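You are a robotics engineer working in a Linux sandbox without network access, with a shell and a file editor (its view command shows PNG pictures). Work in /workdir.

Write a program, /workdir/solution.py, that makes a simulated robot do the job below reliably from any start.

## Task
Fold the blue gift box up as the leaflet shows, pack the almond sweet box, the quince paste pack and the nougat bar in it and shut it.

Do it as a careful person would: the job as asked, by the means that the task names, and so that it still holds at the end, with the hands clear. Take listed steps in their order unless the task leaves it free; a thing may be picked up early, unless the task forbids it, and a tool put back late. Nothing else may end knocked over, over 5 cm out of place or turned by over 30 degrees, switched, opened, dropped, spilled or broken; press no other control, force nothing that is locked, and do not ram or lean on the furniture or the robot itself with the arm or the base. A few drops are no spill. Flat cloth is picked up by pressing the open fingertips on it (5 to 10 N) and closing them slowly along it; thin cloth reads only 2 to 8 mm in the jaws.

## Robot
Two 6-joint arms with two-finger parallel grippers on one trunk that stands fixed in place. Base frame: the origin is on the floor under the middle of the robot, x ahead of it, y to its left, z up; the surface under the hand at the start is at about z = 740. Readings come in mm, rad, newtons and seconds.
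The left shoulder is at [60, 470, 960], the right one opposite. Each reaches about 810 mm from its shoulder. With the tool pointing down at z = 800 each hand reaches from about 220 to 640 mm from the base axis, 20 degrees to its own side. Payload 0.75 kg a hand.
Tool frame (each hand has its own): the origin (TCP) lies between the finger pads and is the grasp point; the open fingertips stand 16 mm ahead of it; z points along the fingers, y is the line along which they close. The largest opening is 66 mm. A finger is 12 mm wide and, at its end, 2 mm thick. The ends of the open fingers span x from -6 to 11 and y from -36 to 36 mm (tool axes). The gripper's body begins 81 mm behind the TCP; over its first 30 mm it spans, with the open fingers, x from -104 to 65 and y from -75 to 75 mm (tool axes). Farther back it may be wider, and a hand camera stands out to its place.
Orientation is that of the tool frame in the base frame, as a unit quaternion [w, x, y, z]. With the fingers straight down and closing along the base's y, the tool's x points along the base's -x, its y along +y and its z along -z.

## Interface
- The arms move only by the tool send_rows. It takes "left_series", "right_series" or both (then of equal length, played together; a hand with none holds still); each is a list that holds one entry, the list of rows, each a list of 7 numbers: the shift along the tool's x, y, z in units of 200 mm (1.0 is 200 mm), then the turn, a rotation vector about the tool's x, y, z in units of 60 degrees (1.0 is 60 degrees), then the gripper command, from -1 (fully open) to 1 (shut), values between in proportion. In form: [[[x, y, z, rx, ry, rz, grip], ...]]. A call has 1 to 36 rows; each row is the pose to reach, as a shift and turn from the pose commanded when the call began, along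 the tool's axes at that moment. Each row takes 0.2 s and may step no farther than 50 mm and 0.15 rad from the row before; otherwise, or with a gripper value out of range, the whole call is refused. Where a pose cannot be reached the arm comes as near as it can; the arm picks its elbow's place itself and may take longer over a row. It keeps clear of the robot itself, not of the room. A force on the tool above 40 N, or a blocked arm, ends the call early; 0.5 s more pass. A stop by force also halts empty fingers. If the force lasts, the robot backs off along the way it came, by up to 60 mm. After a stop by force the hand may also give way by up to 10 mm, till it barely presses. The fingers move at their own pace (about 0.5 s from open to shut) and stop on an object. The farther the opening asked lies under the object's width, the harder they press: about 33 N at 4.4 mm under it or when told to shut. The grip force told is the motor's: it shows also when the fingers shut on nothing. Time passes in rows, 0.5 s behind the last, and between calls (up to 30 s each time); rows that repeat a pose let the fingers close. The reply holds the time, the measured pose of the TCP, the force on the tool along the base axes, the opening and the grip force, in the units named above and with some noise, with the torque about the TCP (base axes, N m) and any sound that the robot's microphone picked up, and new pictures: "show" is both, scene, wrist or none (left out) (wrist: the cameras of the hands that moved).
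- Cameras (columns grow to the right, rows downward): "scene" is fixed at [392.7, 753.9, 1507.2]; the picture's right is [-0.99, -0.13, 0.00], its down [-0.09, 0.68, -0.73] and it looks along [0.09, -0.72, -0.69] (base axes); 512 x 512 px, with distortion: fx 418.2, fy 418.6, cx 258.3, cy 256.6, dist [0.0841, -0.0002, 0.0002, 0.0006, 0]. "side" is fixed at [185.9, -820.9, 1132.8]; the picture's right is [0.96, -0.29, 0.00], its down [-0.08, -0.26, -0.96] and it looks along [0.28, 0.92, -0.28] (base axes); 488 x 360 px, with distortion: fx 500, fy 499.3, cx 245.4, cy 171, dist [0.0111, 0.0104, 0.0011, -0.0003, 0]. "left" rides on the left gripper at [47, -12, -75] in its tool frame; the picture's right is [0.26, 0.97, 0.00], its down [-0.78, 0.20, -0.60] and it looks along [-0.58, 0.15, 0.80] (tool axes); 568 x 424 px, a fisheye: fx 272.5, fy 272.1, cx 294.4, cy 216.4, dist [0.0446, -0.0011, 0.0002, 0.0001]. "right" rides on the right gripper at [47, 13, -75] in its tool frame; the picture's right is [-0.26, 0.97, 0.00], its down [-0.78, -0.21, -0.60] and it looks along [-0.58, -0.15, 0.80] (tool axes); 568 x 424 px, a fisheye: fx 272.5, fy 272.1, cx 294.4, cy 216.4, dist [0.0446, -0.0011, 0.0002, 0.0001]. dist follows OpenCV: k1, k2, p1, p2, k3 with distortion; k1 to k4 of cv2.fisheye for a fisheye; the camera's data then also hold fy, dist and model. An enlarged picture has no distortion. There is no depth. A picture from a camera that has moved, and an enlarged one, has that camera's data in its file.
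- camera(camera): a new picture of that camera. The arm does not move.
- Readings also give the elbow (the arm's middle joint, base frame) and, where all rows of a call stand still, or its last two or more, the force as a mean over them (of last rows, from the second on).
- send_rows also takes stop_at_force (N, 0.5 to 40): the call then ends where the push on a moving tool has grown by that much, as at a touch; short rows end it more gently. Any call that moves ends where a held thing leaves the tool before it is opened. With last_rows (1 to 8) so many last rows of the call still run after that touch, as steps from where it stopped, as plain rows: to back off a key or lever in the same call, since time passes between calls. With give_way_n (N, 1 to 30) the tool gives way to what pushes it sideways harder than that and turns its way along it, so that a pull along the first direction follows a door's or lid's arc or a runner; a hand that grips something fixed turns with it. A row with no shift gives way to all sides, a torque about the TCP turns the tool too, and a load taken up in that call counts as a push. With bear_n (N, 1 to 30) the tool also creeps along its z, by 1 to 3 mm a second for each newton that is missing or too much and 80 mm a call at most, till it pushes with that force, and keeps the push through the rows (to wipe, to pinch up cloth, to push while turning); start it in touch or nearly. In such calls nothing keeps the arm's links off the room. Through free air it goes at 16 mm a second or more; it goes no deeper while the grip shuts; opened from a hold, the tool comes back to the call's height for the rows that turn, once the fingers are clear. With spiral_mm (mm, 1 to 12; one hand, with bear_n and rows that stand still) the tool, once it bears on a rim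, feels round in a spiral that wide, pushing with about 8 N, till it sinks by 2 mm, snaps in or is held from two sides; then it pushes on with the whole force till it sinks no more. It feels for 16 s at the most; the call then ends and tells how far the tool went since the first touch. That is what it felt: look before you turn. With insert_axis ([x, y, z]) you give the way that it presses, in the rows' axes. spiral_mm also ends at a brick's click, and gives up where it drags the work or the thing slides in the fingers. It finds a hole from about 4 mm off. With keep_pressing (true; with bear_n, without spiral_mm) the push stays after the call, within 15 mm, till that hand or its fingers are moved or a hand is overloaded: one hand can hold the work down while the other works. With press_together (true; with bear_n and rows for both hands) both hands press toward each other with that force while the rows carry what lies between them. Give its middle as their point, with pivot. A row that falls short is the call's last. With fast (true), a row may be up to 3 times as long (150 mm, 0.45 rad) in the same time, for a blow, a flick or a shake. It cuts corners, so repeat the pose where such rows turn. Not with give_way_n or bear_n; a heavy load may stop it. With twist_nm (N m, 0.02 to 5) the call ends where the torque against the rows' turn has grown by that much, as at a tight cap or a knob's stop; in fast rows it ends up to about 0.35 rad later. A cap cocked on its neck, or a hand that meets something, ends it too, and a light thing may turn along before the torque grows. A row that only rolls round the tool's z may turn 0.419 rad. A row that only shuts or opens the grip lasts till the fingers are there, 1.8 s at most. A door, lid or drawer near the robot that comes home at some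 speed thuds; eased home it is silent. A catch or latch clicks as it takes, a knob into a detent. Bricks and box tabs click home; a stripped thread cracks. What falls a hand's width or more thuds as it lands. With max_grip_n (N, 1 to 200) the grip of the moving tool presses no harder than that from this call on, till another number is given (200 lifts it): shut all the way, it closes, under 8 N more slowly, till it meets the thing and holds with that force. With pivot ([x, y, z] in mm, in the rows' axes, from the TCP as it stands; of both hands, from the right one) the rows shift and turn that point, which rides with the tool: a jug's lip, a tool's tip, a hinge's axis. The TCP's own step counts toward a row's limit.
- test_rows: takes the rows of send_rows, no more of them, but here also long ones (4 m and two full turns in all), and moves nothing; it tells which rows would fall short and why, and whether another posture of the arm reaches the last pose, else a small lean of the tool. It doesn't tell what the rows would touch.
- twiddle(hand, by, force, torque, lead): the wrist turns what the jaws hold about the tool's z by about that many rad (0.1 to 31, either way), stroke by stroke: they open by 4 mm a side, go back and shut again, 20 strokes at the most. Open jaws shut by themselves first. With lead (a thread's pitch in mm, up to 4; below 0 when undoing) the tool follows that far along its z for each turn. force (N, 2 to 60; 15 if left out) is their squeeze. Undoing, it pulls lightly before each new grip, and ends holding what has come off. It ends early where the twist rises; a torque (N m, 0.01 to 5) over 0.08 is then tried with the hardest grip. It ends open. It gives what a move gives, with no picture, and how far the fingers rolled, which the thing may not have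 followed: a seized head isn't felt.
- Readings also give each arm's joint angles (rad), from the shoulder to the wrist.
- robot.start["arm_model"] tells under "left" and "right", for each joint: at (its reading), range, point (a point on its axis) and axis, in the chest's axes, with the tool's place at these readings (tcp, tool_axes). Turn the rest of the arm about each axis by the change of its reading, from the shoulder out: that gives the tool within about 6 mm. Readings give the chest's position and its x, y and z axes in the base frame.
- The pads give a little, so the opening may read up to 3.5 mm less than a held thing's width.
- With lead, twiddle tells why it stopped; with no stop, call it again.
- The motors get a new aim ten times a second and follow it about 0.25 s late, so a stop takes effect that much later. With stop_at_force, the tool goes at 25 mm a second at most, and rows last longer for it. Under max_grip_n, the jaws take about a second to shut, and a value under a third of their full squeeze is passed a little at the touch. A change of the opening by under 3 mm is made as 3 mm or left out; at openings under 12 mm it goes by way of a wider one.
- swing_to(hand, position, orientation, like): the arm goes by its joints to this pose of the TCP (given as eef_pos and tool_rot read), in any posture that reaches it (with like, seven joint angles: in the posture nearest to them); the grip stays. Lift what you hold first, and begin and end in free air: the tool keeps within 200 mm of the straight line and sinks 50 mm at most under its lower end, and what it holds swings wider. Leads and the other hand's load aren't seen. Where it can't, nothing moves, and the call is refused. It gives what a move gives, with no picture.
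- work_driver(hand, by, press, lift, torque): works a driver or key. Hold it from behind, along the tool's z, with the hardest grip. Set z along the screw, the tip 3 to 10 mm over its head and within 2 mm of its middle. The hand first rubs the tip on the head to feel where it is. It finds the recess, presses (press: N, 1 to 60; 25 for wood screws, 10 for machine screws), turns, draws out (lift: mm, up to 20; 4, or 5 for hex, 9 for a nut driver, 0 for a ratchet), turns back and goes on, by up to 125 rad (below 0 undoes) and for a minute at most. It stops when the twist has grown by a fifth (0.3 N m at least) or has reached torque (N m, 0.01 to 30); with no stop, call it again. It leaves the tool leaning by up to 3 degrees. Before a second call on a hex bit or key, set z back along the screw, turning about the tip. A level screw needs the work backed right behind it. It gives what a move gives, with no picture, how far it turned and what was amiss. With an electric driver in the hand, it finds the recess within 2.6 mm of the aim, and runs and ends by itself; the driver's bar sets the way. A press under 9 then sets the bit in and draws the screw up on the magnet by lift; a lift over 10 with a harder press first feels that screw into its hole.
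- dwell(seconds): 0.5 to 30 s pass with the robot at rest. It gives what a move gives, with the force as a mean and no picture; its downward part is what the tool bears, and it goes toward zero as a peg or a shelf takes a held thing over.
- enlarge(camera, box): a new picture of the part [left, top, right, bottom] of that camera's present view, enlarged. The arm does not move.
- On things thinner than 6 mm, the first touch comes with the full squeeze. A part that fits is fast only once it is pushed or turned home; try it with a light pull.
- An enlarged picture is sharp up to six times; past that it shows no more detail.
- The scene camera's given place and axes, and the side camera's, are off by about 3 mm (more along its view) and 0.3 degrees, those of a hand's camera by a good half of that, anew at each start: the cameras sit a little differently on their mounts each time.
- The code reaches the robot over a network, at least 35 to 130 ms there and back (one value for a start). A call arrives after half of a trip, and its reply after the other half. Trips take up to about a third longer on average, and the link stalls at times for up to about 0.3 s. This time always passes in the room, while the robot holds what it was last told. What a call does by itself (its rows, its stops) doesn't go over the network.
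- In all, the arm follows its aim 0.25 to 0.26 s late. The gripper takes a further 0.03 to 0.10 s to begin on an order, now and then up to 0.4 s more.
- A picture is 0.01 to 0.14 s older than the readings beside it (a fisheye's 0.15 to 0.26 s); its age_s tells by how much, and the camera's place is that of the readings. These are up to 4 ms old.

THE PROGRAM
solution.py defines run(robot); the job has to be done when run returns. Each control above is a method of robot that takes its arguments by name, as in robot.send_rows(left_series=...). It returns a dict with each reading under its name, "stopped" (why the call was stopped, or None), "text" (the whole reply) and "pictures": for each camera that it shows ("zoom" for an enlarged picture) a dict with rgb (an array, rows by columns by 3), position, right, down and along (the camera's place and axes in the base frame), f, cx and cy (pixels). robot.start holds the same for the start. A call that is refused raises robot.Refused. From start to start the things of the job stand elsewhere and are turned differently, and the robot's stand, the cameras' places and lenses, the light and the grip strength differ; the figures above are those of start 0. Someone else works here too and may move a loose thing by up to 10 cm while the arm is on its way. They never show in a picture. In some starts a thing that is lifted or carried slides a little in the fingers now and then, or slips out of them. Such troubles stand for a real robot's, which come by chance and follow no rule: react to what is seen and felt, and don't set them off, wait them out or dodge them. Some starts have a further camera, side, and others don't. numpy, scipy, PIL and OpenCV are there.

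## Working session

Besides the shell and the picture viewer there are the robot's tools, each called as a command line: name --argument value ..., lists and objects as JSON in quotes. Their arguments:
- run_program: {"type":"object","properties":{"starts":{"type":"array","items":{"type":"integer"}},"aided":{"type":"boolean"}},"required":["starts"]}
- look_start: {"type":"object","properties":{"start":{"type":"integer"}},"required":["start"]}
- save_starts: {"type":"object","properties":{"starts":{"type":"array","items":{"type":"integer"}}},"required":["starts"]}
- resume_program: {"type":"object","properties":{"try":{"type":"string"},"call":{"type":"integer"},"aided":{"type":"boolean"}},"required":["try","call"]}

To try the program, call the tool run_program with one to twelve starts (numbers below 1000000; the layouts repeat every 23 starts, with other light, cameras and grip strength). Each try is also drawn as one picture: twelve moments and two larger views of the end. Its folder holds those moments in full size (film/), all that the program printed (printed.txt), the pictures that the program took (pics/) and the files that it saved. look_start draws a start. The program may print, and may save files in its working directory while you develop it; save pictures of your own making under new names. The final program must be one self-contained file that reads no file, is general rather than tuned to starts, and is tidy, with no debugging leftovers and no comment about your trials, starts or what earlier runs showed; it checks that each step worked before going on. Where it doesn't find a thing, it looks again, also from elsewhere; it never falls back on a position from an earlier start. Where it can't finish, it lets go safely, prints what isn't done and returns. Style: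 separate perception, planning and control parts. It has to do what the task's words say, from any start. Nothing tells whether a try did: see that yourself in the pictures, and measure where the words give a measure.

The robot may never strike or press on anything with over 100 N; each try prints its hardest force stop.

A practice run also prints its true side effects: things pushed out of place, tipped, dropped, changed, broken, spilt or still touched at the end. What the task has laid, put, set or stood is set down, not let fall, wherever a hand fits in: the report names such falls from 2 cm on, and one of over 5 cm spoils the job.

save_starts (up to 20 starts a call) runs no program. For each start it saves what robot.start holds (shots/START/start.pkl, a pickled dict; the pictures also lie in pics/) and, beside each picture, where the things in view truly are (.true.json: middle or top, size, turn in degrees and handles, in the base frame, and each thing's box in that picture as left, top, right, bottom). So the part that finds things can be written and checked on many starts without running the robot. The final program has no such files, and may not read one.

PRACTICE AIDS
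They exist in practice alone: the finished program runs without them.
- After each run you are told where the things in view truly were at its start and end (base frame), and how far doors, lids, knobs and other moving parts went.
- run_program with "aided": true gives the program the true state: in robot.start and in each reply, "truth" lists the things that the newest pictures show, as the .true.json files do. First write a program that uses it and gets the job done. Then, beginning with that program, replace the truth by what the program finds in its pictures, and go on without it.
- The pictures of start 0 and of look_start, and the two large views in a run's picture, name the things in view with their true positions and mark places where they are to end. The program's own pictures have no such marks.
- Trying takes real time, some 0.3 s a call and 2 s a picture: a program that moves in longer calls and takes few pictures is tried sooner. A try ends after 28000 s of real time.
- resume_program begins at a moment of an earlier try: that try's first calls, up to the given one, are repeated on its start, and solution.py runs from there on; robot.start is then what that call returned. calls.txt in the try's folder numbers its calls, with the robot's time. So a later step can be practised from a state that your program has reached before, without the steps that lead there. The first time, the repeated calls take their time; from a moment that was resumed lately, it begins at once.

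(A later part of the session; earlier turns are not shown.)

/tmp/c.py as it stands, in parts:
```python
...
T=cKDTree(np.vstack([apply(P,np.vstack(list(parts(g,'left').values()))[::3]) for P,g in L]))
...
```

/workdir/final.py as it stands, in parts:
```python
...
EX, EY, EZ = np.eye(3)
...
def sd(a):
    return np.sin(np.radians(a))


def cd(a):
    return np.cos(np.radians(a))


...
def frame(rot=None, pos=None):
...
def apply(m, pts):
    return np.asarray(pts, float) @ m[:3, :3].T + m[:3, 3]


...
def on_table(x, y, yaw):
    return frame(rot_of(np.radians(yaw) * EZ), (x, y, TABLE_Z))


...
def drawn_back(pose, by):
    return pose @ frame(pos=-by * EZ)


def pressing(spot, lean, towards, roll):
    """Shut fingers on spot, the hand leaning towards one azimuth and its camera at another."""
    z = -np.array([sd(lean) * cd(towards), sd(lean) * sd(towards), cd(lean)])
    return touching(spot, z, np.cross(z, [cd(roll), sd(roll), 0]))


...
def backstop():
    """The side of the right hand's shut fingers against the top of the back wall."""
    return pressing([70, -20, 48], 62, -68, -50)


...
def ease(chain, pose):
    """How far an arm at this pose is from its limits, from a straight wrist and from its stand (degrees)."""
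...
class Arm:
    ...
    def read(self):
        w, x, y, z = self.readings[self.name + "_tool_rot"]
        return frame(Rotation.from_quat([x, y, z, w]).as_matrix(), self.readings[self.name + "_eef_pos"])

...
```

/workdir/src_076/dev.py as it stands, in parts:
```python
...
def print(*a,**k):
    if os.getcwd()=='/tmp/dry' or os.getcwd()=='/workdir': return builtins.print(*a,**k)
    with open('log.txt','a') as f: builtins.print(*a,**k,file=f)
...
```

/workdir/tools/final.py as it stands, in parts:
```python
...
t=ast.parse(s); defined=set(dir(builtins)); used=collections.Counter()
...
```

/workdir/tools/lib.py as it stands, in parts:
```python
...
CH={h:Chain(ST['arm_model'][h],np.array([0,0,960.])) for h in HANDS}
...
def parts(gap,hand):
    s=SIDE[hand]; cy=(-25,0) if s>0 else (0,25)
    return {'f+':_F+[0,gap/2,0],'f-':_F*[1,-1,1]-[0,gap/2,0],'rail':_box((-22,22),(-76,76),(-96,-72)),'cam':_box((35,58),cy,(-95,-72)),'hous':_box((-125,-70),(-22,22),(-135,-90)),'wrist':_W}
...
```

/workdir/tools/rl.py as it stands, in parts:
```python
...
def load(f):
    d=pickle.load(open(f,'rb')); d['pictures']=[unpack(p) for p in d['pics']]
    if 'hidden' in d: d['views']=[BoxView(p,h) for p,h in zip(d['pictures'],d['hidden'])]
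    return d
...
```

```bash
cd /workdir; cat > /tmp/c2.py <<'E'
exec(open('/tmp/c.py').read().split('out=[]')[0])
from multiprocessing import Pool
Bs=[on_table(335,100,-16),on_table(365,104,-9),on_table(388,101,-6),on_table(400,110,-3),on_table(425,100,-8)]
RF=np.vstack(list(parts(0,'right').values()))
def one(a):
    v,z,lean,tow,roll=a; P=pressing([70,v,z],lean,tow,roll); X=apply(P,RF)
    low=apply(P,RB)[:,2].min()
    if low<30: return
    w=X[(X[:,1]>-88)&(X[:,2]<63)]; k=w[:,0].argmin(); du=61.5-w[k,0]; cv=w[k,1]
    X=X+du*EX; P=frame(pos=du*EX)@P
    u=X[(X[:,1]>-82)&(X[:,2]>=63)&(X[:,2]<175)]; lidc=((u[:,0]-58)*cd(12)+(u[:,2]-62)*sd(12)-1.5).min()
    if lidc<0 or cv<-42: return
    d=T.query(X[::2])[0].min()
    if d<26: return
    e=[round(min(ease(CH['right'],B@p) for p in (P,drawn_back(P,70)))) for B in Bs]
    if min(e[:3])>2: return (round(d),a,'u',round(70+du,1),'cv',round(cv),round(w[k,2]),e,'low',round(low),'lid',round(lidc),'y.u %.2f'%P[0,1])
O=[o for o in Pool(2).map(one,[(v,z,l,t,r) for v in(-20,-30) for z in (48,) for l in(50,56,62,68) for t in(-78,-73,-68) for r in range(-180,180,10)]) if o]
for o in sorted(O,key=lambda o:-(o[0]+min(o[7][3],3)*0.1+ (10 if o[7][4]>0 else 0)))[:30]: print(*o)
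X=apply(backstop(),RF); w=X[(X[:,1]>-88)&(X[:,2]<63)]; print('now',w[w[:,0].argmin()])
E
python3 /tmp/c2.py
```

```text
39 (-30, 48, 56, -78, -160) u 68.3 cv -37 61 [18, 15, 10, 4, 6] low 35 lid 2 y.u -0.19
38 (-30, 48, 56, -78, -150) u 66.6 cv -37 61 [18, 15, 10, 4, 5] low 35 lid 0 y.u -0.29
40 (-30, 48, 56, -73, 30) u 67.7 cv -38 61 [22, 14, 8, -90, 3] low 34 lid 0 y.u 0.28
28 (-30, 48, 50, -78, -160) u 68.6 cv -36 62 [15, 16, 11, 4, 5] low 47 lid 1 y.u -0.22
44 (-30, 48, 56, -73, -170) u 70.2 cv -38 62 [22, 13, 8, -90, -90] low 34 lid 2 y.u -0.10
44 (-30, 48, 56, -68, -170) u 70.3 cv -38 63 [20, 11, 4, -90, -90] low 34 lid 3 y.u -0.10
43 (-30, 48, 56, -68, -180) u 72.4 cv -32 51 [20, 11, 5, -90, -90] low 33 lid 3 y.u -0.00
43 (-30, 48, 56, -68, -160) u 68.7 cv -38 62 [20, 11, 4, -90, -90] low 35 lid 2 y.u -0.19
42 (-30, 48, 56, -68, -150) u 67.0 cv -38 61 [20, 11, 4, -90, -90] low 35 lid 2 y.u -0.28
42 (-30, 48, 56, -68, 30) u 67.9 cv -39 61 [20, 12, 5, -90, -90] low 34 lid 2 y.u 0.28
42 (-30, 48, 56, -68, 50) u 66.0 cv -40 63 [20, 11, 4, -90, -90] low 34 lid 1 y.u 0.47
31 (-20, 48, 56, -78, -160) u 68.3 cv -27 61 [17, 14, 9, -90, 3] low 35 lid 2 y.u -0.19
41 (-30, 48, 56, -73, -160) u 68.5 cv -38 62 [22, 13, 8, -90, -90] low 35 lid 2 y.u -0.19
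41 (-30, 48, 56, -68, 20) u 69.6 cv -39 62 [21, 9, 4, -90, -90] low 35 lid 2 y.u 0.19
41 (-30, 48, 56, -68, 40) u 66.2 cv -38 61 [20, 11, 5, -90, -90] low 33 lid 2 y.u 0.37
41 (-30, 48, 56, -68, 60) u 66.6 cv -41 62 [20, 11, 4, -90, -90] low 34 lid 0 y.u 0.56
30 (-20, 48, 56, -78, -150) u 66.6 cv -27 61 [17, 14, 9, -90, 3] low 35 lid 0 y.u -0.29
40 (-30, 48, 56, -73, -150) u 66.8 cv -38 61 [22, 13, 7, -90, -90] low 35 lid 2 y.u -0.28
40 (-30, 48, 56, -73, 20) u 69.4 cv -38 62 [22, 14, 8, -90, -90] low 35 lid 2 y.u 0.19
39 (-30, 48, 56, -73, -140) u 65.1 cv -37 61 [21, 13, 7, -90, -90] low 36 lid 2 y.u -0.38
39 (-30, 48, 56, -68, -140) u 65.3 cv -38 61 [20, 10, 4, -90, -90] low 35 lid 2 y.u -0.37
38 (-30, 48, 56, -68, -130) u 64.6 cv -38 61 [20, 10, 3, -90, -90] low 36 lid 2 y.u -0.47
38 (-30, 48, 56, -68, -110) u 66.3 cv -42 61 [20, 11, 3, -90, -90] low 42 lid 1 y.u -0.67
34 (-20, 48, 56, -73, -170) u 70.2 cv -28 62 [20, 12, 6, -90, -90] low 34 lid 2 y.u -0.10
34 (-20, 48, 56, -73, -160) u 68.5 cv -28 62 [20, 12, 6, -90, -90] low 35 lid 2 y.u -0.19
34 (-20, 48, 56, -68, 30) u 67.9 cv -29 61 [19, 10, 3, -90, -90] low 34 lid 2 y.u 0.28
32 (-20, 48, 56, -73, -150) u 66.8 cv -28 61 [20, 12, 5, -90, -90] low 35 lid 2 y.u -0.28
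32 (-20, 48, 56, -73, 30) u 67.7 cv -28 61 [21, 12, 7, -90, -90] low 34 lid 0 y.u 0.28
32 (-20, 48, 56, -68, 40) u 66.2 cv -28 61 [19, 10, 3, -90, -90] low 33 lid 2 y.u 0.37
32 (-30, 48, 50, -73, -170) u 70.7 cv -36 63 [20, 14, 8, -90, -90] low 46 lid 2 y.u -0.11
now [ 59.3 -30.5  62.8]
```

```bash
cd /workdir; python3 - <<'E'
import json
for n in range(23):
    T=json.load(open(f'shots/{n}/pics/000_scene.true.json'))['things']
    print(n,[(t['name'],t.get('centre'),t.get('size'),t.get('yaw')) for t in T if 'leaf' in t['name'] or 'board' in t['name']])
E
cat > /tmp/c3.py <<'E'
exec(open('/tmp/c2.py').read().split('O=[o')[0])
for a in [(-30,48,56,t,r) for t in(-76,-73) for r in(10,20,30,40)]+[(-30,48,56,-78,-160),(-35,48,56,-73,25),(-30,48,53,-73,25)]:
    o=one(a); print(a,o)
    X=apply(Bs[2]@pressing([68,*a[:2]],*a[2:]),RF); k=X[:,0].argmax(); print('    far',X[k])
X=apply(Bs[2]@backstop(),RF); print(X[X[:,0].argmax()])
E
python3 /tmp/c3.py
```

```text
0 []
1 []
2 [('sweets board', [370.0, -254.0, 746.0], [150.0, 260.0, 12.0], 15.0)]
3 [('sweets board', [356.0, -147.0, 746.0], [150.0, 260.0, 12.0], -21.0)]
4 [('sweets board', [542.0, -284.0, 746.0], [150.0, 260.0, 12.0], 99.0)]
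5 [('sweets board', [426.0, -244.0, 746.0], [150.0, 260.0, 12.0], -5.0)]
6 [('sweets board', [441.0, -101.0, 746.0], [150.0, 260.0, 12.0], 75.0)]
7 []
8 [('sweets board', [365.0, -187.0, 746.0], [150.0, 260.0, 12.0], -39.0)]
9 [('sweets board', [466.0, -342.0, 746.0], [150.0, 260.0, 12.0], 96.0)]
10 [('sweets board', [320.0, -188.0, 746.0], [150.0, 260.0, 12.0], 177.0)]
11 [('sweets board', [451.0, -181.0, 746.0], [150.0, 260.0, 12.0], 108.0)]
12 []
13 [('sweets board', [415.0, -302.0, 746.0], [150.0, 260.0, 12.0], -57.0)]
14 []
15 [('sweets board', [351.0, -237.0, 746.0], [150.0, 260.0, 12.0], -178.0)]
16 [('sweets board', [391.0, -243.0, 746.0], [150.0, 260.0, 12.0], 4.0)]
17 [('sweets board', [424.0, -187.0, 746.0], [150.0, 260.0, 12.0], -56.0)]
18 [('sweets board', [531.0, -216.0, 746.0], [150.0, 260.0, 12.0], 52.0)]
19 [('sweets board', [387.0, -216.0, 746.0], [150.0, 260.0, 12.0], -106.0)]
20 [('sweets board', [399.0, -281.0, 746.0], [150.0, 260.0, 12.0], -108.0)]
21 [('sweets board', [423.0, -155.0, 746.0], [150.0, 260.0, 12.0], -77.0)]
22 []
(-30, 48, 56, -76, 10) None
    far [520.2 -33.8 828.8]
(-30, 48, 56, -76, 20) None
    far [524.4 -30.1 833.4]
(-30, 48, 56, -76, 30) None
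    far [528.1 -26.  838.6]
(-30, 48, 56, -76, 40) None
    far [530.6 -21.6 844.7]
(-30, 48, 56, -73, 10) None
    far [524.  -31.2 827.6]
(-30, 48, 56, -73, 20) (40, (-30, 48, 56, -73, 20), 'u', np.float64(69.4), 'cv', -38, 62, [22, 14, 8, -90, -90], 'low', 35, 'lid', 2, 'y.u 0.19')
    far [528.1 -27.4 832. ]
(-30, 48, 56, -73, 30) (40, (-30, 48, 56, -73, 30), 'u', np.float64(67.7), 'cv', -38, 61, [22, 14, 8, -90, 3], 'low', 34, 'lid', 0, 'y.u 0.28')
    far [531.7 -23.3 837. ]
(-30, 48, 56, -73, 40) None
    far [534.7 -18.7 842.8]
(-30, 48, 56, -78, -160) (39, (-30, 48, 56, -78, -160), 'u', np.float64(68.3), 'cv', -37, 61, [18, 15, 10, 4, 6], 'low', 35, 'lid', 2, 'y.u -0.19')
    far [596.2 -52.5 863.9]
(-35, 48, 56, -73, 25) None
    far [529.5 -30.4 834.4]
(-30, 48, 53, -73, 25) (34, (-30, 48, 53, -73, 25), 'u', np.float64(68.8), 'cv', -37, 61, [20, 11, 6, -90, -90], 'low', 40, 'lid', 1, 'y.u 0.26')
    far [529.6 -22.6 840. ]
[547.1  13.3 869.8]
```

```bash
cd /workdir; grep -n "backstop" -A8 src/plan.py | head -40; diff -r src src_076 | head -200
```

```text
319:def backstop():
320-    """The side of the right hand's shut fingers against the top of the back wall."""
321-    return pressing([70, -20, 48], 62, -68, -50)
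322-
323-
324-BOARD_HEIGHT = 12.0
325-# The parts of the table that are searched for an item, one after the other.
326-SEARCH = [(450, -210), (560, -210), (340, -210), (500, -30), (450, -380), (340, -40), (560, -350), (320, -340)]
327-
diff -r src/item.py src_076/item.py
75c75
<         peaks = (ink > 0.05) & (ink >= cv2.dilate(ink, np.ones((1, 7)))) & (np.abs(t) <= reach)
---
>         peaks = (ink > 0.1) & (ink >= cv2.dilate(ink, np.ones((1, 7)))) & (np.abs(t) <= reach)
diff -r src/job.py src_076/job.py
284c284
<         """Bends the tuck, and takes the corner between it and the lid in the jaws. Returns the lid's angle.
---
>         """Bends the tuck, and takes the corner between it and the lid in the jaws.
286c286,287
<         Unless the lid is nearly upright, the tuck's spring pushes the box away; so the other hand stands behind it.
---
>         The push on the tuck slides the box unless the lid is nearly upright, or the other hand stops it.
>         Returns the lid's angle, and how far back the box may have slid.
302c303,307
<         return at
---
>         if self.holder is None:
>             return at, 12
>         self.right.move(drawn_back(self.right.goal, 70))
>         self.holder = None
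>         return at, 0
306c311
<         at, slid = self.pinch_tuck(), 12  # The hand keeps so far back, in case the box has slid.
---
>         at, slid = self.pinch_tuck()
332c337
<         self.let_go()
---
>         self.park(self.right)
335,338c340
<         """An item's pose from close looks at a place, or None if it is not near there.
< 
<         Of poses that fit only in part, the one nearest to the board's height is taken.
<         """
---
>         """An item's pose from a close look at a place, or None if it is not near there."""
340c342
<         doubtful, guesses = [], [raised(place, TABLE_Z + height - place[2, 3]) for height in (BOARD_HEIGHT, 0)]
---
>         best, guesses = (None, 0), [raised(place, TABLE_Z + height - place[2, 3]) for height in (BOARD_HEIGHT, 0)]
343,348c345,348
<             found, share = locate_item(arm.look(), name, guesses, 110)
<             if share > 0.8:
<                 return found
<             if found is not None:
<                 doubtful.append(found)
<         return min(doubtful, key=lambda found: abs(found[2, 3] - TABLE_Z - BOARD_HEIGHT), default=None)
---
>             best = max(best, locate_item(arm.look(), name, guesses, 110), key=lambda found: found[1])
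>             if best[1] > 0.8:
>                 break
>         return best[0]
363,381d362
<     def close_in(self, name, place):
<         """Brings the open jaws over an item, aiming anew till two looks agree. Returns the pose for the grip."""
<         arm = self.right
<         for _ in range(3):
<             grip = picking(arm.chain, place, ITEMS[name].size)
<             self.fly(arm, drawn_back(grip, 60), then=[drawn_back(grip, 24)])
<             found, _ = locate_item(arm.look(), name, [place], 20)
<             if found is None:
<                 arm.move(drawn_back(grip, 60))
<                 found = self.inspect(name, place)
<                 if found is None:
<                     break
<                 self.fly(arm, drawn_back(grip, 60))
<             if np.linalg.norm((found - place)[:3, 3]) < 8:
<                 return found @ inv(place) @ grip
<             arm.move(drawn_back(grip, 60))
<             place = found
<         raise Mishap(f"the {name} is not where it was seen")
< 
384c365,375
<         arm, grip = self.right, self.close_in(name, place)
---
>         arm, size = self.right, ITEMS[name].size
>         grip = picking(arm.chain, place, size)
>         self.fly(arm, drawn_back(grip, 60), then=[drawn_back(grip, 24)])
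>         found, _ = locate_item(arm.look(), name, [place], 20)
>         if found is None:
>             arm.move(drawn_back(grip, 60))
>             found = self.inspect(name, place)
>             self.fly(arm, drawn_back(grip, 60))
>         if found is None or np.linalg.norm((found - place)[:3, 3]) > 8:
>             raise Mishap(f"the {name} has been moved")
>         grip = found @ inv(place) @ grip
diff -r src/work.py src_076/work.py
117c117
<         if arm.height < 15 or arm.gap < 1:
---
>         if arm.height < 15:
```

```bash
cd /workdir; cat src/job.py
```

```text
# ---------------------------------------------------------------- control: the single steps
SETTING_TIME = 10.0  # for which a crease is held overbent, so that it keeps more of the bend


class Steps(Hands):
    """Each step notes the angles that it is going to leave as soon as it is at the panel."""

    def survey(self):
        """Finds the blank, and calibrates both hands on it. Returns whether all views agree."""
        views = []
        for arm in (self.left, self.right):
            self.park(arm.other)
            found = 0
            for index in range(len(SURVEY[arm.name])):
                self.fly(arm, survey_view(arm.name, index, self.box))
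                picture = arm.look()
                seen, weight, share = fit_blank(picture, spot_blank(picture)[0])
                if share > 0.6:
                    views.append((picture, seen, weight))
                    found += 1
                    if len(views) == 1:
                        self.box = levelled(picture.pose @ seen)
            if found < 4:
                return False
        self.park(self.right)
        self.box, misfits = calibrate({"left": self.left, "right": self.right}, views)
        self.stations = stations_for(self.box)
        note("views", len(views), np.array(misfits), self.box[:2, 3], yaw_of(self.box))
        return np.sort(misfits)[-2] < 7

    def pry(self, name):
        """Lifts a flat panel's edge: one fingertip stands on the crease, the other presses on the
        cut edge, and the hand tilts."""
        arm, wide = self.left, min(FULL_GAP, PRYING[name][1] + 5)

        def pose(angle, gap):
            return self.box @ prying(name, wide, angle, gap)

        self.approach(arm, raised(pose(-2.3, wide), 60), raised(pose(-2.3, wide), 8), wide)
        self.angles[name] = 21
        arm.settle()
        push = arm.bear(pose(-2.3, wide), 25)
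        arm.move(pose(-2.3, wide - 4.5), gap=0, push=-push * EZ, stay=6, max_grip_n=9)
        tilt = -2.3
        while arm.gap > wide - 3.5 and tilt < 0.5:  # The outer finger sticks on the table.
            tilt += 0.7
            arm.move(pose(tilt, wide - 4.5), push=-push * EZ, stay=4)
        gap = arm.gap
        for start, stop, step, more in ((tilt, 15, 4, 2), (15, 53, 6, 4), (53, 22, 6, -2)):
            arm.move([pose(a, gap) for a in sweep(start, stop, step=step)], push=-(push + more) * EZ)
        arm.move([pose(22, FULL_GAP)] * 2, gap=FULL_GAP, push=[-push / 2 * EZ, -3 * EZ], max_grip_n=200)
        self.lift_off(arm)

    def raise_front(self):
        arm, at = self.right, self.box @ crease("front", {}, 30)

        def through(force, *keys):
            way = sweep(*keys)
            arm.move([at @ lifting(*key, flip=-1) for key in way], step=9, gap=way[:, 3],
                     push=[at[:3, :3] @ turn(-EY, a)[:3, :3] @ [0, 0, force] for a in way[:, 1]])

        self.hold_down(self.left, pressing([38, 0, CARD], 25, 0, 90))
        start = at @ lifting(68, 4, 30, flip=-1)
        self.approach(arm, raised(start, 10), start, FULL_GAP)
        self.angles.update({"front": 90, "left front ear": -40, "right front ear": -40})
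        arm.settle()
        through(0, (68, 4, 30, 66), (51, 5, 34, 66))
        through(2, (51, 5, 34, 66), (48, 45, 42, 66), (48, 100, 42, 40), (48, 136, 45, 26))
        through(9, (48, 136, 45, 26), (48, 152, 45, 26))
        self.link.wait(1.5 * SETTING_TIME)
        through(0, (48, 148, 45, 26), (50, 75, 42, 40), (90, 70, 42, 40))
        self.park(arm)

    def take_lid(self):
        """Slips a finger under the tuck flap, and on under the lid."""
        arm, gap = self.left, 56
        at = self.box @ crease("tuck", {}, 0)
        self.approach(arm, raised(at @ lifting(66, 4, 50, gap), 10), at @ lifting(66, 4, 50, gap), gap)
        arm.settle()
        arm.move(at @ lifting(42, 5, 50, gap), step=5)
        arm.move(self.box @ under_tuck(15, 22, gap), step=8)
        arm.move([self.box @ under_tuck(tuck, 76, gap) for tuck in (15, 0)], step=8)
        arm.move([self.box @ lid_grip(12, 25) @ frame(pos=[0, 1.5 - g / 2, 0]) for g in (42, 28, 14, 3)],
                 gap=[42, 28, 14, 0], stay=3)
        if not 1 < arm.gap < 6:
            raise Mishap("the jaws have not shut on the lid")

    def raise_back(self):
        """Stands the back wall up by the lid."""
        arm, out = self.left, self.box[:3, 0]

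        def through(*keys):
            """Keys are (back wall's angle, lid's slope, pull along the lid, push across the wall, push down)."""
            way = sweep(*keys)
            arm.move([self.box @ lid_grip(b, s) for b, s in way[:, :2]], step=10,
                     push=[pull * (cd(s) * out + sd(s) * EZ) + push * (cd(b) * EZ - sd(b) * out) - down * EZ
                           for b, s, pull, push, down in way])

        keys = [(12, 25, 0, 0, 0), (35, 35, 3, 1.5, 0), (55, 35, 3, 2, 0), (60, 22, 2, 2, 0), (88, 42, 0, 2.5, 5),
                (102, 56, 0, 1.5, 8)]
        self.hold_down(self.right, pressing([10, 25, CARD], 28, 145, 0))
        back, slope = self.angles["back"], self.angles["back"] + self.angles["lid"]
        if slope < 20 and back < 20:
            self.take_lid()
        else:
            self.approach(arm, self.box @ lid_grip(back, slope, 185), self.box @ lid_grip(back, slope), 50)
            arm.jaws(0, rows=4)
            keys = [(back, slope, 0, 0, 0)] + [key for key in keys if key[0] > min(back, 100)]
        self.angles.update({"back": 90, "lid": -28, "tuck": 11, "left back ear": -40, "right back ear": -40})
        through(*keys)
        self.let_go()
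        through(keys[-1], (112, 68, 0, 0.5, 8), (135, 90, 0, 0, 6))
        through((135, 90, 0, 0, 6), (150, 103, 0, 0, 18))
        self.link.wait(1.5 * SETTING_TIME)
        through((150, 103, 0, 0, 4), (125, 97, 0, 0, 1), (88, 62, 0, 0, 1))
        arm.jaws(30)
        arm.move(self.box @ lid_grip(88, 62, 185), step=20)

    def hold_for(self, side):
        """The right hand holds the box while the left one builds that side."""
        if side == "right":
            self.hold_down(self.right, pressing([-10, 64, CARD], 38, 92, 25))
        else:
            self.hold_front(self.right, 25, 12)

    def fold_ear(self, side, wall, to=148):
        arm, name, wall_angle = self.left, f"{side} {wall} ear", np.clip(self.angles[wall], 80, 88)

        def pose(angle):
            return self.box @ behind_ear(side, wall, wall_angle, angle)[0]

        self.hold_for(side)
        stops = (-62, 10, 45, 90, to)
        self.approach(arm, drawn_back(pose(stops[0]), 100), pose(stops[0]), behind_ear(side, wall, 90, stops[0])[1])
        self.angles[name] = 88
        for way in (sweep(a, b, step=10) for a, b in zip(stops, stops[1:])):
            arm.move([pose(a) for a in way], gap=[behind_ear(side, wall, 90, a)[1] for a in way], step=9)
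        self.link.wait(SETTING_TIME)
        # Kept low, the thick part of the finger would drag the other ear open.
        rise = 28 if side == "left" and min(self.angles[f"left {end} ear"] for end in ("front", "back")) > 45 else 0
        way = [raised(pose(a), rise) for a in sweep(to, 105, step=15)]
        way = [raised(pose(to - 4), rise * 0.8), *way, frame(pos=SIDE[side] * 20 * self.box[:3, 1]) @ way[-1]]
        arm.move(way, step=15)
        self.lift_off(arm, 60)

    def expect_flap(self, side, outer, rim, inner):
        self.angles.update({f"{side} outer": outer, f"{side} rim": rim, f"{side} inner": inner})

    def lift_flap(self, side):
        """Bends the outer wall up from under the inner one, so that the flap stays off the table."""
        arm = self.left

        def through(*keys, step=7, speed=12):
            way = sweep(*keys, step=step)
            arm.move([self.box @ under_flap(side, *key) for key in way], gap=way[:, 5], step=speed)

        self.hold_for(side)
        start = [self.box @ astride(side, x, z, 45, 66) for x, z in ((142, 15), (138, 4), (113, 4))]
        self.approach(arm, start[0], start[1], FULL_GAP)
        self.expect_flap(side, 40, 5, 26)
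        arm.settle()
        arm.move(start[2], step=6)
        through((0, 0, 15, 20, 45, 66), (30, 8, 28, 20, 45, 66))
        through((30, 8, 28, 20, 45, 66), (60, 15, 35, 22, 40, 66), (90, 22, 42, 24, 30, 50))
        through((90, 22, 42, 24, 30, 50), (35, 5, 25, 22, 45, 66), (25, 0, 10, -15, 45, 66), step=12, speed=20)

    def crease_rim(self, side):
        """Pushes the flap upright by the corner between rim and inner wall, and presses the rim down.

        Without this, the inner wall's crease takes nearly the whole turn and the tabs stay too high.
        """
        arm = self.left

        def pose(*key):
            return self.box @ butting(side, *key)

        self.hold_for(side)
        self.approach(arm, pose(100, 42, 60), pose(75, 38, 60), 0)
        self.expect_flap(side, 52, 48, 26)
        arm.move([pose(*key) for key in sweep((75, 38, 60), (48, 46, 60), (30, 61, 58), (10, 70.5, 56))], step=10)
        arm.settle()
        keys = [(1.2, 72.8, 50), (-0.5, 72.8, 42), (-2.3, 71.8, 32), (-4, 69.2, 18), (-4.5, 65.5, 0)]
        arm.move([pose(*key) for key in keys], step=3,
                 push=[force * pose(*key)[:3, 2] for key, force in zip(keys, (4, 10, 15, 17, 17))])
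        self.link.wait(SETTING_TIME / 2)
        arm.move([arm.goal, pose(0, 75, 0), pose(25, 85, 10), pose(70, 90, 30)], step=15)

    def straddle(self, side, *keys, step=4):
        way = sweep(*keys, step=step)
        self.left.move([self.box @ astride(side, *key) for key in way], gap=way[:, 3], step=10)

    def roll_flap(self, side):
        """One finger stands the outer wall up, the other turns the inner wall down into the box."""
        self.hold_for(side)
        self.fly(self.left, self.box @ astride(side, 100, 25, 65, 66), gap=FULL_GAP)
        self.expect_flap(side, 90, 85, 95)
        self.straddle(side, (100, 25, 65, 66), (58, 37, 65, 66), (16, 43, 65, 66), (4, 50, 40, 58), (2.5, 55, 15, 54),
                      (2.5, 53, 0, 50), step=6)
        self.straddle(side, (2.5, 53, 0, 50), (2.5, 54, 0, 24), (2.5, 44, 0, 22), (2.5, 38, 0, 24), (2.5, 17, 0, 35))
        self.draw_tabs_in(side)

    def pinch_wall(self, side):
        """Takes a side wall again whose tabs have not found their slots."""
        self.hold_for(side)
        self.fly(self.left, self.box @ astride(side, 12, 78, 0, 44), gap=44)
        self.straddle(side, (12, 78, 0, 44), (12, 30, 0, 44), (2.5, 17, 0, 35), step=8)
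        self.draw_tabs_in(side)

    def draw_tabs_in(self, side):
        """The jaws close low and without pressing down, lest the tabs jam on the floor. Then they
        slide down the wall in a light pinch, which draws the tabs into their slots."""
        arm = self.left
        self.straddle(side, (2.5, 17, 0, 35), (3.5, 18, -3, 24), (4.5, 20, -5, 14))
        arm.move(self.box @ astride(side, 2.5, 20, -2, 10), gap=0, stay=5, max_grip_n=9)
        note("   pinch", arm.gap)
        if arm.gap > 3.4 * CARD:
            arm.move(arm.goal, stay=5, max_grip_n=200)
            note("   hard", arm.gap)
        arm.move([self.box @ astride(side, 2.5, z, -2, 10) for z in (17, 10)], push=[-12 * EZ, -16 * EZ], step=3,
                 stay=1, max_grip_n=9)
        note("   down", apply(inv(self.box) @ arm.pose, TIP * EZ), arm.force, arm.gap, arm.squeeze)
        arm.move([self.box @ astride(side, x, z, 0, 26) for x, z in [(10, 14)] * 3 + [(10, 78), (45, 120)]], gap=26,
                 max_grip_n=200)

    def press_rim(self, side):
        """Presses the tabs home."""
        arm = self.left
        over, on = (self.box @ butting(side, -3.5, z, -8, 180) for z in (78, 65))
        self.hold_for(side)
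        self.fly(arm, over, gap=0)
        arm.settle(1)
        arm.bear(on, 26)
        arm.move([on, raised(over, 6)])

    def start_wing(self, arm):
        """Bends a wing part of the way in the jaws: a mere push would only swing the lid."""
        lid, name = self.angles["lid"], f"{arm.name} wing"
        now = (lid, self.angles[name])
        self.take(arm, wing_grip(arm.name, *now), gap=60)
        self.angles.update({"lid": -22, name: 52})
        arm.move([self.box @ wing_grip(arm.name, *key) for key in sweep(now, (-18, now[1] + 15), (-16, 96))])
        self.link.wait(SETTING_TIME / 2)
        arm.move([self.box @ wing_grip(arm.name, *key) for key in sweep((-16, 96), (-22, 52))])
        self.release(arm, 55)

    def fold_wing(self, arm, to):
        """One finger turns the wing forwards while the other goes behind the lid; they pinch it."""
        lid, name, pinch = self.angles["lid"], f"{arm.name} wing", 4.5 + 42 * sd(to)

        def through(*keys, step=7):
            way = sweep(*keys, step=step)
            arm.move([self.box @ behind_wing(arm.name, *key) for key in way], gap=way[:, 4], step=12)

        start = (lid - 3, min(self.angles[name] - 28, 50), 36, 0, 60)
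        pose = self.box @ behind_wing(arm.name, *start)
        self.approach(arm, drawn_back(pose, 40), pose, 50)
        self.angles[name] = 88
        through(start, (lid, 60, 35, 0, 66), (lid, 90, 34, 0, 66))
        through((lid, 90, 34, 0, 66), (lid, 125, 38, 0, 50))
        through((lid, 125, 38, 0, 50), (lid + 2, 145, 42, 0, 34), (lid + 4, to, 42, 0, pinch))
        self.link.wait(SETTING_TIME)
        through((lid + 4, to, 42, 0, pinch), (lid - 2, 130, 38, 0, 48), (-31, 100, 37, 0, 62), (-31, 80, 38, 0, 66),
                (-31, 60, 50, 0, 66), step=10)
        arm.move(drawn_back(arm.goal, 50))

    def fold_tuck(self):
        arm, now = self.left, (self.angles["lid"], self.angles["tuck"])
        self.hold_front(self.right)
        self.take(arm, tuck_grip(*now), gap=FULL_GAP)
        self.angles.update(lid=-22, tuck=48)
        arm.move([self.box @ tuck_grip(*key) for key in sweep(now, (-22, 104))])
        arm.move([self.box @ tuck_grip(*key) for key in sweep((-22, 104), (-22, 52), step=10)])
        self.release(arm, 60)

    def lead_lid(self, pose, *keys, **options):
        """Keys are the arguments of pose, and the push along the lid towards its crease."""
        way = sweep(*keys, step=5)
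        self.left.move([self.box @ pose(*key[:-1]) for key in way], gap=way[:, -2], step=10,
                       push=[key[-1] * self.box[:3, :3] @ [sd(key[0]), 0, -cd(key[0])] for key in way], **options)

    def pinch_tuck(self):
        """Bends the tuck, and takes the corner between it and the lid in the jaws. Returns the lid's angle.

        Unless the lid is nearly upright, the tuck's spring pushes the box away; so the other hand stands behind it.
        """
        lid, tuck = self.angles["lid"], self.angles["tuck"]
        at = np.clip(lid + 8, 14, 40)
        lean = at - 31
        start = (lid - 4, tuck - 14, np.interp(lid, [-34, -18, 10, 55], [19, -2, -14, 0]), 60, 0)
        bent = (np.interp(lid, [-28, 0, 48], [-14, 14, 46]), max(68, tuck), np.interp(lid, [10, 55], [-10, 8]), 60, 2)
        square, acute = (np.clip(lid + 3, at - 9, at + 2), 85, lean + 3, 60, 3), (at - 2, 105, lean + 3, 48, 4)
        if lid > 10:
            self.approach(self.right, drawn_back(self.box @ backstop(), 70), self.box @ backstop(), 0)
            self.holder = self.right
        pose = self.box @ on_tuck(*start[:-1])
        self.approach(self.left, raised(pose, 30), pose, 60)
        self.angles.update(lid=90, tuck=90)
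        self.lead_lid(on_tuck, start, bent, square, acute)
        self.lead_lid(on_tuck, acute, (at, 117, lean, 40, 4.5), stay=3, max_grip_n=10)
        return at

    def lead_tuck_in(self):
        """Turns the pinched corner down till the tuck is in the box; pinched harder if it lands on the wall."""
        at, slid = self.pinch_tuck(), 12  # The hand keeps so far back, in case the box has slid.
        self.lead_lid(on_lid, (at, at - 31, slid, 37, 4.5), (45, 14, slid, 37, 2))
        for gap in (37, 32):
            way = [(45, 14, slid, gap, 2), (58, 27, slid, gap, 1), (72, 37, slid, gap, 0)]
            self.lead_lid(on_lid, *way)
            if (self.left.pose - self.left.goal)[2, 3] < 9:
                if self.left.squeeze < 0.6:
                    raise Mishap("the tuck flap has slipped out of the jaws")
                self.lead_lid(on_lid, way[-1], (77, 22, slid, 46, 0), max_grip_n=200)
                self.lead_lid(on_lid, (77, 22, slid, 46, 0), (78, 12, slid, 66, 0), (78, 8, 0, 66, 0))
                return
            self.lead_lid(on_lid, *way[::-1])
        raise Mishap("the lid catches on something")

    def shut_lid(self):
        arm = self.left
        self.make_room(arm)
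        if self.angles["lid"] < 68:
            self.lead_tuck_in()
        else:
            self.fly(arm, self.box @ on_lid(60, 8, 0, 66), gap=FULL_GAP)
            self.angles.update(lid=90, tuck=90)
        self.lead_lid(on_lid, (78, 8, 0, 66, 0), (93, 3, 0, 66, 0))
        arm.move(arm.goal, push=-6 * EZ)
        self.link.wait(SETTING_TIME)
        arm.move(raised(arm.goal, 50))
        self.let_go()

    def inspect(self, name, place):
        """An item's pose from close looks at a place, or None if it is not near there.

        Of poses that fit only in part, the one nearest to the board's height is taken.
        """
        arm, size = self.right, ITEMS[name].size
        doubtful, guesses = [], [raised(place, TABLE_Z + height - place[2, 3]) for height in (BOARD_HEIGHT, 0)]
        for pose in item_views(arm.chain, place, size, box_points(self.box, self.angles))[:3]:
            self.fly(arm, pose, gap=size[1] + 18)
            found, share = locate_item(arm.look(), name, guesses, 110)
            if share > 0.8:
                return found
            if found is not None:
                doubtful.append(found)
        return min(doubtful, key=lambda found: abs(found[2, 3] - TABLE_Z - BOARD_HEIGHT), default=None)

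    def find(self, name):
        """Where an item lies, on the board or on the table."""
        for x, y in SEARCH:
            self.fly(self.right, search_view(x, y), gap=FULL_GAP)
            picture = self.right.look()
            score, place = max((spot_item(picture, name, raised(on_table(x, y, 0), height), 200)
                                for height in (BOARD_HEIGHT, 0)), key=lambda found: found[0])
            note("   far", name[0], "%.2f" % score)
            place = self.inspect(name, place) if score > 0.41 and not lies_in(self.box, place) else None
            if place is not None:
                return place
        raise Mishap(f"the {name} is not to be seen")

    def close_in(self, name, place):
        """Brings the open jaws over an item, aiming anew till two looks agree. Returns the pose for the grip."""
        arm = self.right
        for _ in range(3):
            grip = picking(arm.chain, place, ITEMS[name].size)
            self.fly(arm, drawn_back(grip, 60), then=[drawn_back(grip, 24)])
            found, _ = locate_item(arm.look(), name, [place], 20)
            if found is None:
                arm.move(drawn_back(grip, 60))
                found = self.inspect(name, place)
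                if found is None:
                    break
                self.fly(arm, drawn_back(grip, 60))
            if np.linalg.norm((found - place)[:3, 3]) < 8:
                return found @ inv(place) @ grip
            arm.move(drawn_back(grip, 60))
            place = found
        raise Mishap(f"the {name} is not where it was seen")

    def pick(self, name, place):
        """Grips an item and lifts it. Returns the hand's pose for putting it back."""
        arm, grip = self.right, self.close_in(name, place)
        arm.move(grip, step=12)
        arm.settle()
        arm.jaws(0, rows=7, max_grip_n=6.5)
        if not self.holds(name):
            raise Mishap(f"the jaws have not shut on the {name}")
        self.contents[name] = frame(pos=[0, PACKED[name][0], CARD])
        arm.move(raised(grip, 60), carrying=True)
        return grip

    def holds(self, name):
        return abs(self.right.gap - ITEMS[name].size[1] + 1) < 6

    def find_in_hand(self, name, held, over):
        """How the item lies in the fingers. The hand is over the box."""
        arm = self.right
        for up, tilt in ((0, 0), (25, 18), (25, -18)):
            if tilt:
                arm.move(raised(over, up) @ turn(EX, tilt), carrying=True)
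            picture = arm.look()
            guesses = [picture.tool @ turn(EY, angle, 12 * EZ) @ held for angle in (0, 12, -12, 24, -24)]
            pose, _ = locate_item(picture, name, guesses, 25, (0, 180), tilting=8)
            if pose is not None and self.holds(name):
                self.glance(arm, [apply(pose, item_corners(name, 4))])
                return inv(picture.tool) @ pose
        raise Mishap(f"the {name} has slipped")

    def put_in(self, name):
        """Sets the held item down in the box, allowing for the way it lies in the fingers."""
        arm, size = self.right, ITEMS[name].size
        held = inv(item_grip(size))
        over = raised(self.box @ setting_down(name, held, self.contents), 72)
        self.fly(arm, raised(over, 28), then=[over], carrying=True)
        held = self.find_in_hand(name, held, over)
        goal = self.box @ setting_down(name, held, self.contents)
        arm.move(raised(goal, 66), carrying=True)
        arm.move(raised(goal, 20), step=15, carrying=True)
        arm.settle(1)
        arm.move(goal, step=7, stay=1)
        arm.jaws(size[1] + 5, max_grip_n=200)
        arm.move([drawn_back(goal, 25), raised(drawn_back(goal, 25), 45)], step=15)

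    def put_back(self, name, grip):
        arm = self.right
        arm.move(raised(arm.goal, max(0, 130 - arm.height)))
        self.fly(arm, raised(grip, 90), then=[raised(grip, 20)])
        arm.move(raised(grip, 2), step=7, stay=1)
        arm.jaws(ITEMS[name].size[1] + 18, max_grip_n=200)

    def pack(self, name):
        self.make_room(self.right)
        grip = self.pick(name, self.find(name))
        try:
            self.put_in(name)
        except Mishap:
            if self.holds(name) and self.right.asked_gap == 0:
                self.put_back(name, grip)
            raise
        self.park(self.right)

    def is_packed(self, name):
        """Whether the last look showed a lifted item in the box."""
        if self.contents.pop(name, None) is not None:
            area, place = max((spot_lump(picture, self.box, self.packed_bodies()) for picture in self.pictures),
                              key=lambda found: found[0])
            note("   lump", area, place[:2, 3])
            if area > 900:
                self.contents[name] = place
        return name in self.contents


# ---------------------------------------------------------------- the job
TRIES = 5


class Job(Steps):
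    def attempt(self, what, station, step, done, tries=TRIES):
        """Does a step at a station, and looks; again if it is not done."""
        near = 12
        for _ in range(tries):
            if done():
                return
            try:
                self.bring(station, near)
                near = 12
                step()
                self.look()
            except Mishap as mishap:
                print(f"Trying to {what}: {mishap}")
                near = 2 if isinstance(mishap, OutOfReach) else 12
                self.recover()
        if not done():
            raise Trouble(f"could not {what}")

    def bend(self, name, least, station, step):
        self.attempt(f"fold the panel '{name}'", station, step, lambda: self.angles[name] > least)

    def find_blank(self):
        if not any(self.survey() for _ in range(TRIES)):
            raise Trouble("the flat box is not to be seen")
        self.look()

    def lift_edges(self):
        for name, station in (("left inner", "flaps"), ("right inner", "flaps"), ("front", "ends"), ("tuck", "ends")):
            self.bend(name, 11, station, lambda: self.pry(name))

    def raise_walls(self):
        self.bend("front", 85, "ends", self.raise_front)
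        self.bend("back", 84, "back", self.raise_back)

    def start_side(self, side):
        """Folds both ears in, and lifts the flap past them. An ear that stands open is in the flap's way."""
        history = [None]

        def next_step():
            ears = {wall: self.angles[f"{side} {wall} ear"] for wall in ("back", "front")}
            wanting = [wall for wall in ears if ears[wall] < (76 if history.count(wall) < 2 else 66)]
            if history[-1] == "flap" and not wanting and min(ears.values()) < 82:
                wanting = [min(ears, key=ears.get)]
            if wanting:
                self.fold_ear(side, wanting[0])
            else:
                self.lift_flap(side)
            history.append(wanting[0] if wanting else "flap")

        self.attempt(f"fold the {side} ears and outer wall", side, next_step,
                     lambda: "flap" in history and self.angles[f"{side} outer"] > 25, 3 * TRIES)

    def build_side(self, side):
        outer, rim, inner = (f"{side} {part}" for part in ("outer", "rim", "inner"))
        clicks, history = self.link.clicks, [None]

        def curl():
            return self.angles[rim] + self.angles[inner]

        def rolled_in():
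            return self.angles[outer] > 78 and curl() > 155

        def next_step():
            if self.link.clicks > clicks and history[-1] != self.press_rim:
                step = self.press_rim
            elif rolled_in():
                step = self.press_rim if history[-1] == self.pinch_wall else self.pinch_wall
            elif history[-1] == self.crease_rim and curl() > (66 if history.count(self.crease_rim) < 2 else 50):
                step = self.roll_flap
            else:
                step = self.crease_rim
            step(side)
            history.append(step)

        self.start_side(side)
        self.attempt(f"roll the {side} inner wall in till its tabs click", side, next_step,
                     lambda: history[-1] == self.press_rim and self.link.clicks > clicks and rolled_in(), 3 * TRIES)
        built = dict.fromkeys((outer, rim, inner, f"{side} front ear", f"{side} back ear", "front", "back"), 90.0)
        self.locked.update(built)
        self.angles.update(built)
        self.seen.update(built)

    def pack_items(self):
        for name in ITEMS:
            self.attempt(f"pack the {name}", "packing", lambda: self.pack(name), lambda: self.is_packed(name))

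    def fold_lid_flaps(self):
        def wing(arm):
            name = f"{arm.name} wing"
            self.hold_front(arm.other)
            if self.angles[name] < 35:
                self.start_wing(arm)
            self.fold_wing(arm, 159 if self.seen[name] < 65 else 161)
            if arm is self.right:
                self.park(arm)

        self.bend("right wing", 87, "lid", lambda: wing(self.right))
        self.bend("tuck", 35, "lid", self.fold_tuck)
        self.bend("left wing", 87, "lid", lambda: wing(self.left))

    def shut(self):
        self.bend("lid", 84, "lid", self.shut_lid)

    def stages(self):
        return [("find the flat box", self.find_blank),
                ("lift the edges of its flaps", self.lift_edges),
                ("raise its front and back walls", self.raise_walls),
                ("build its right side", lambda: self.build_side("right")),
                ("build its left side", lambda: self.build_side("left")),
                ("pack the sweets", self.pack_items),
                ("fold the lid's wings and tuck flap", self.fold_lid_flaps),
                ("shut the lid", self.shut)]


def run(robot):
    job = Job(robot)
    stages = job.stages()
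    for index, (_, stage) in enumerate(stages):
        try:
            stage()
        except Exception as trouble:  # Whatever has gone wrong, the hands have to let go.
            job.give_up()
            print(f"Stopped: {trouble}. Not done: {', '.join(what for what, _ in stages[index:])}.")
            return
    job.clear_hands()
    print("The box is folded, packed and shut.")
```

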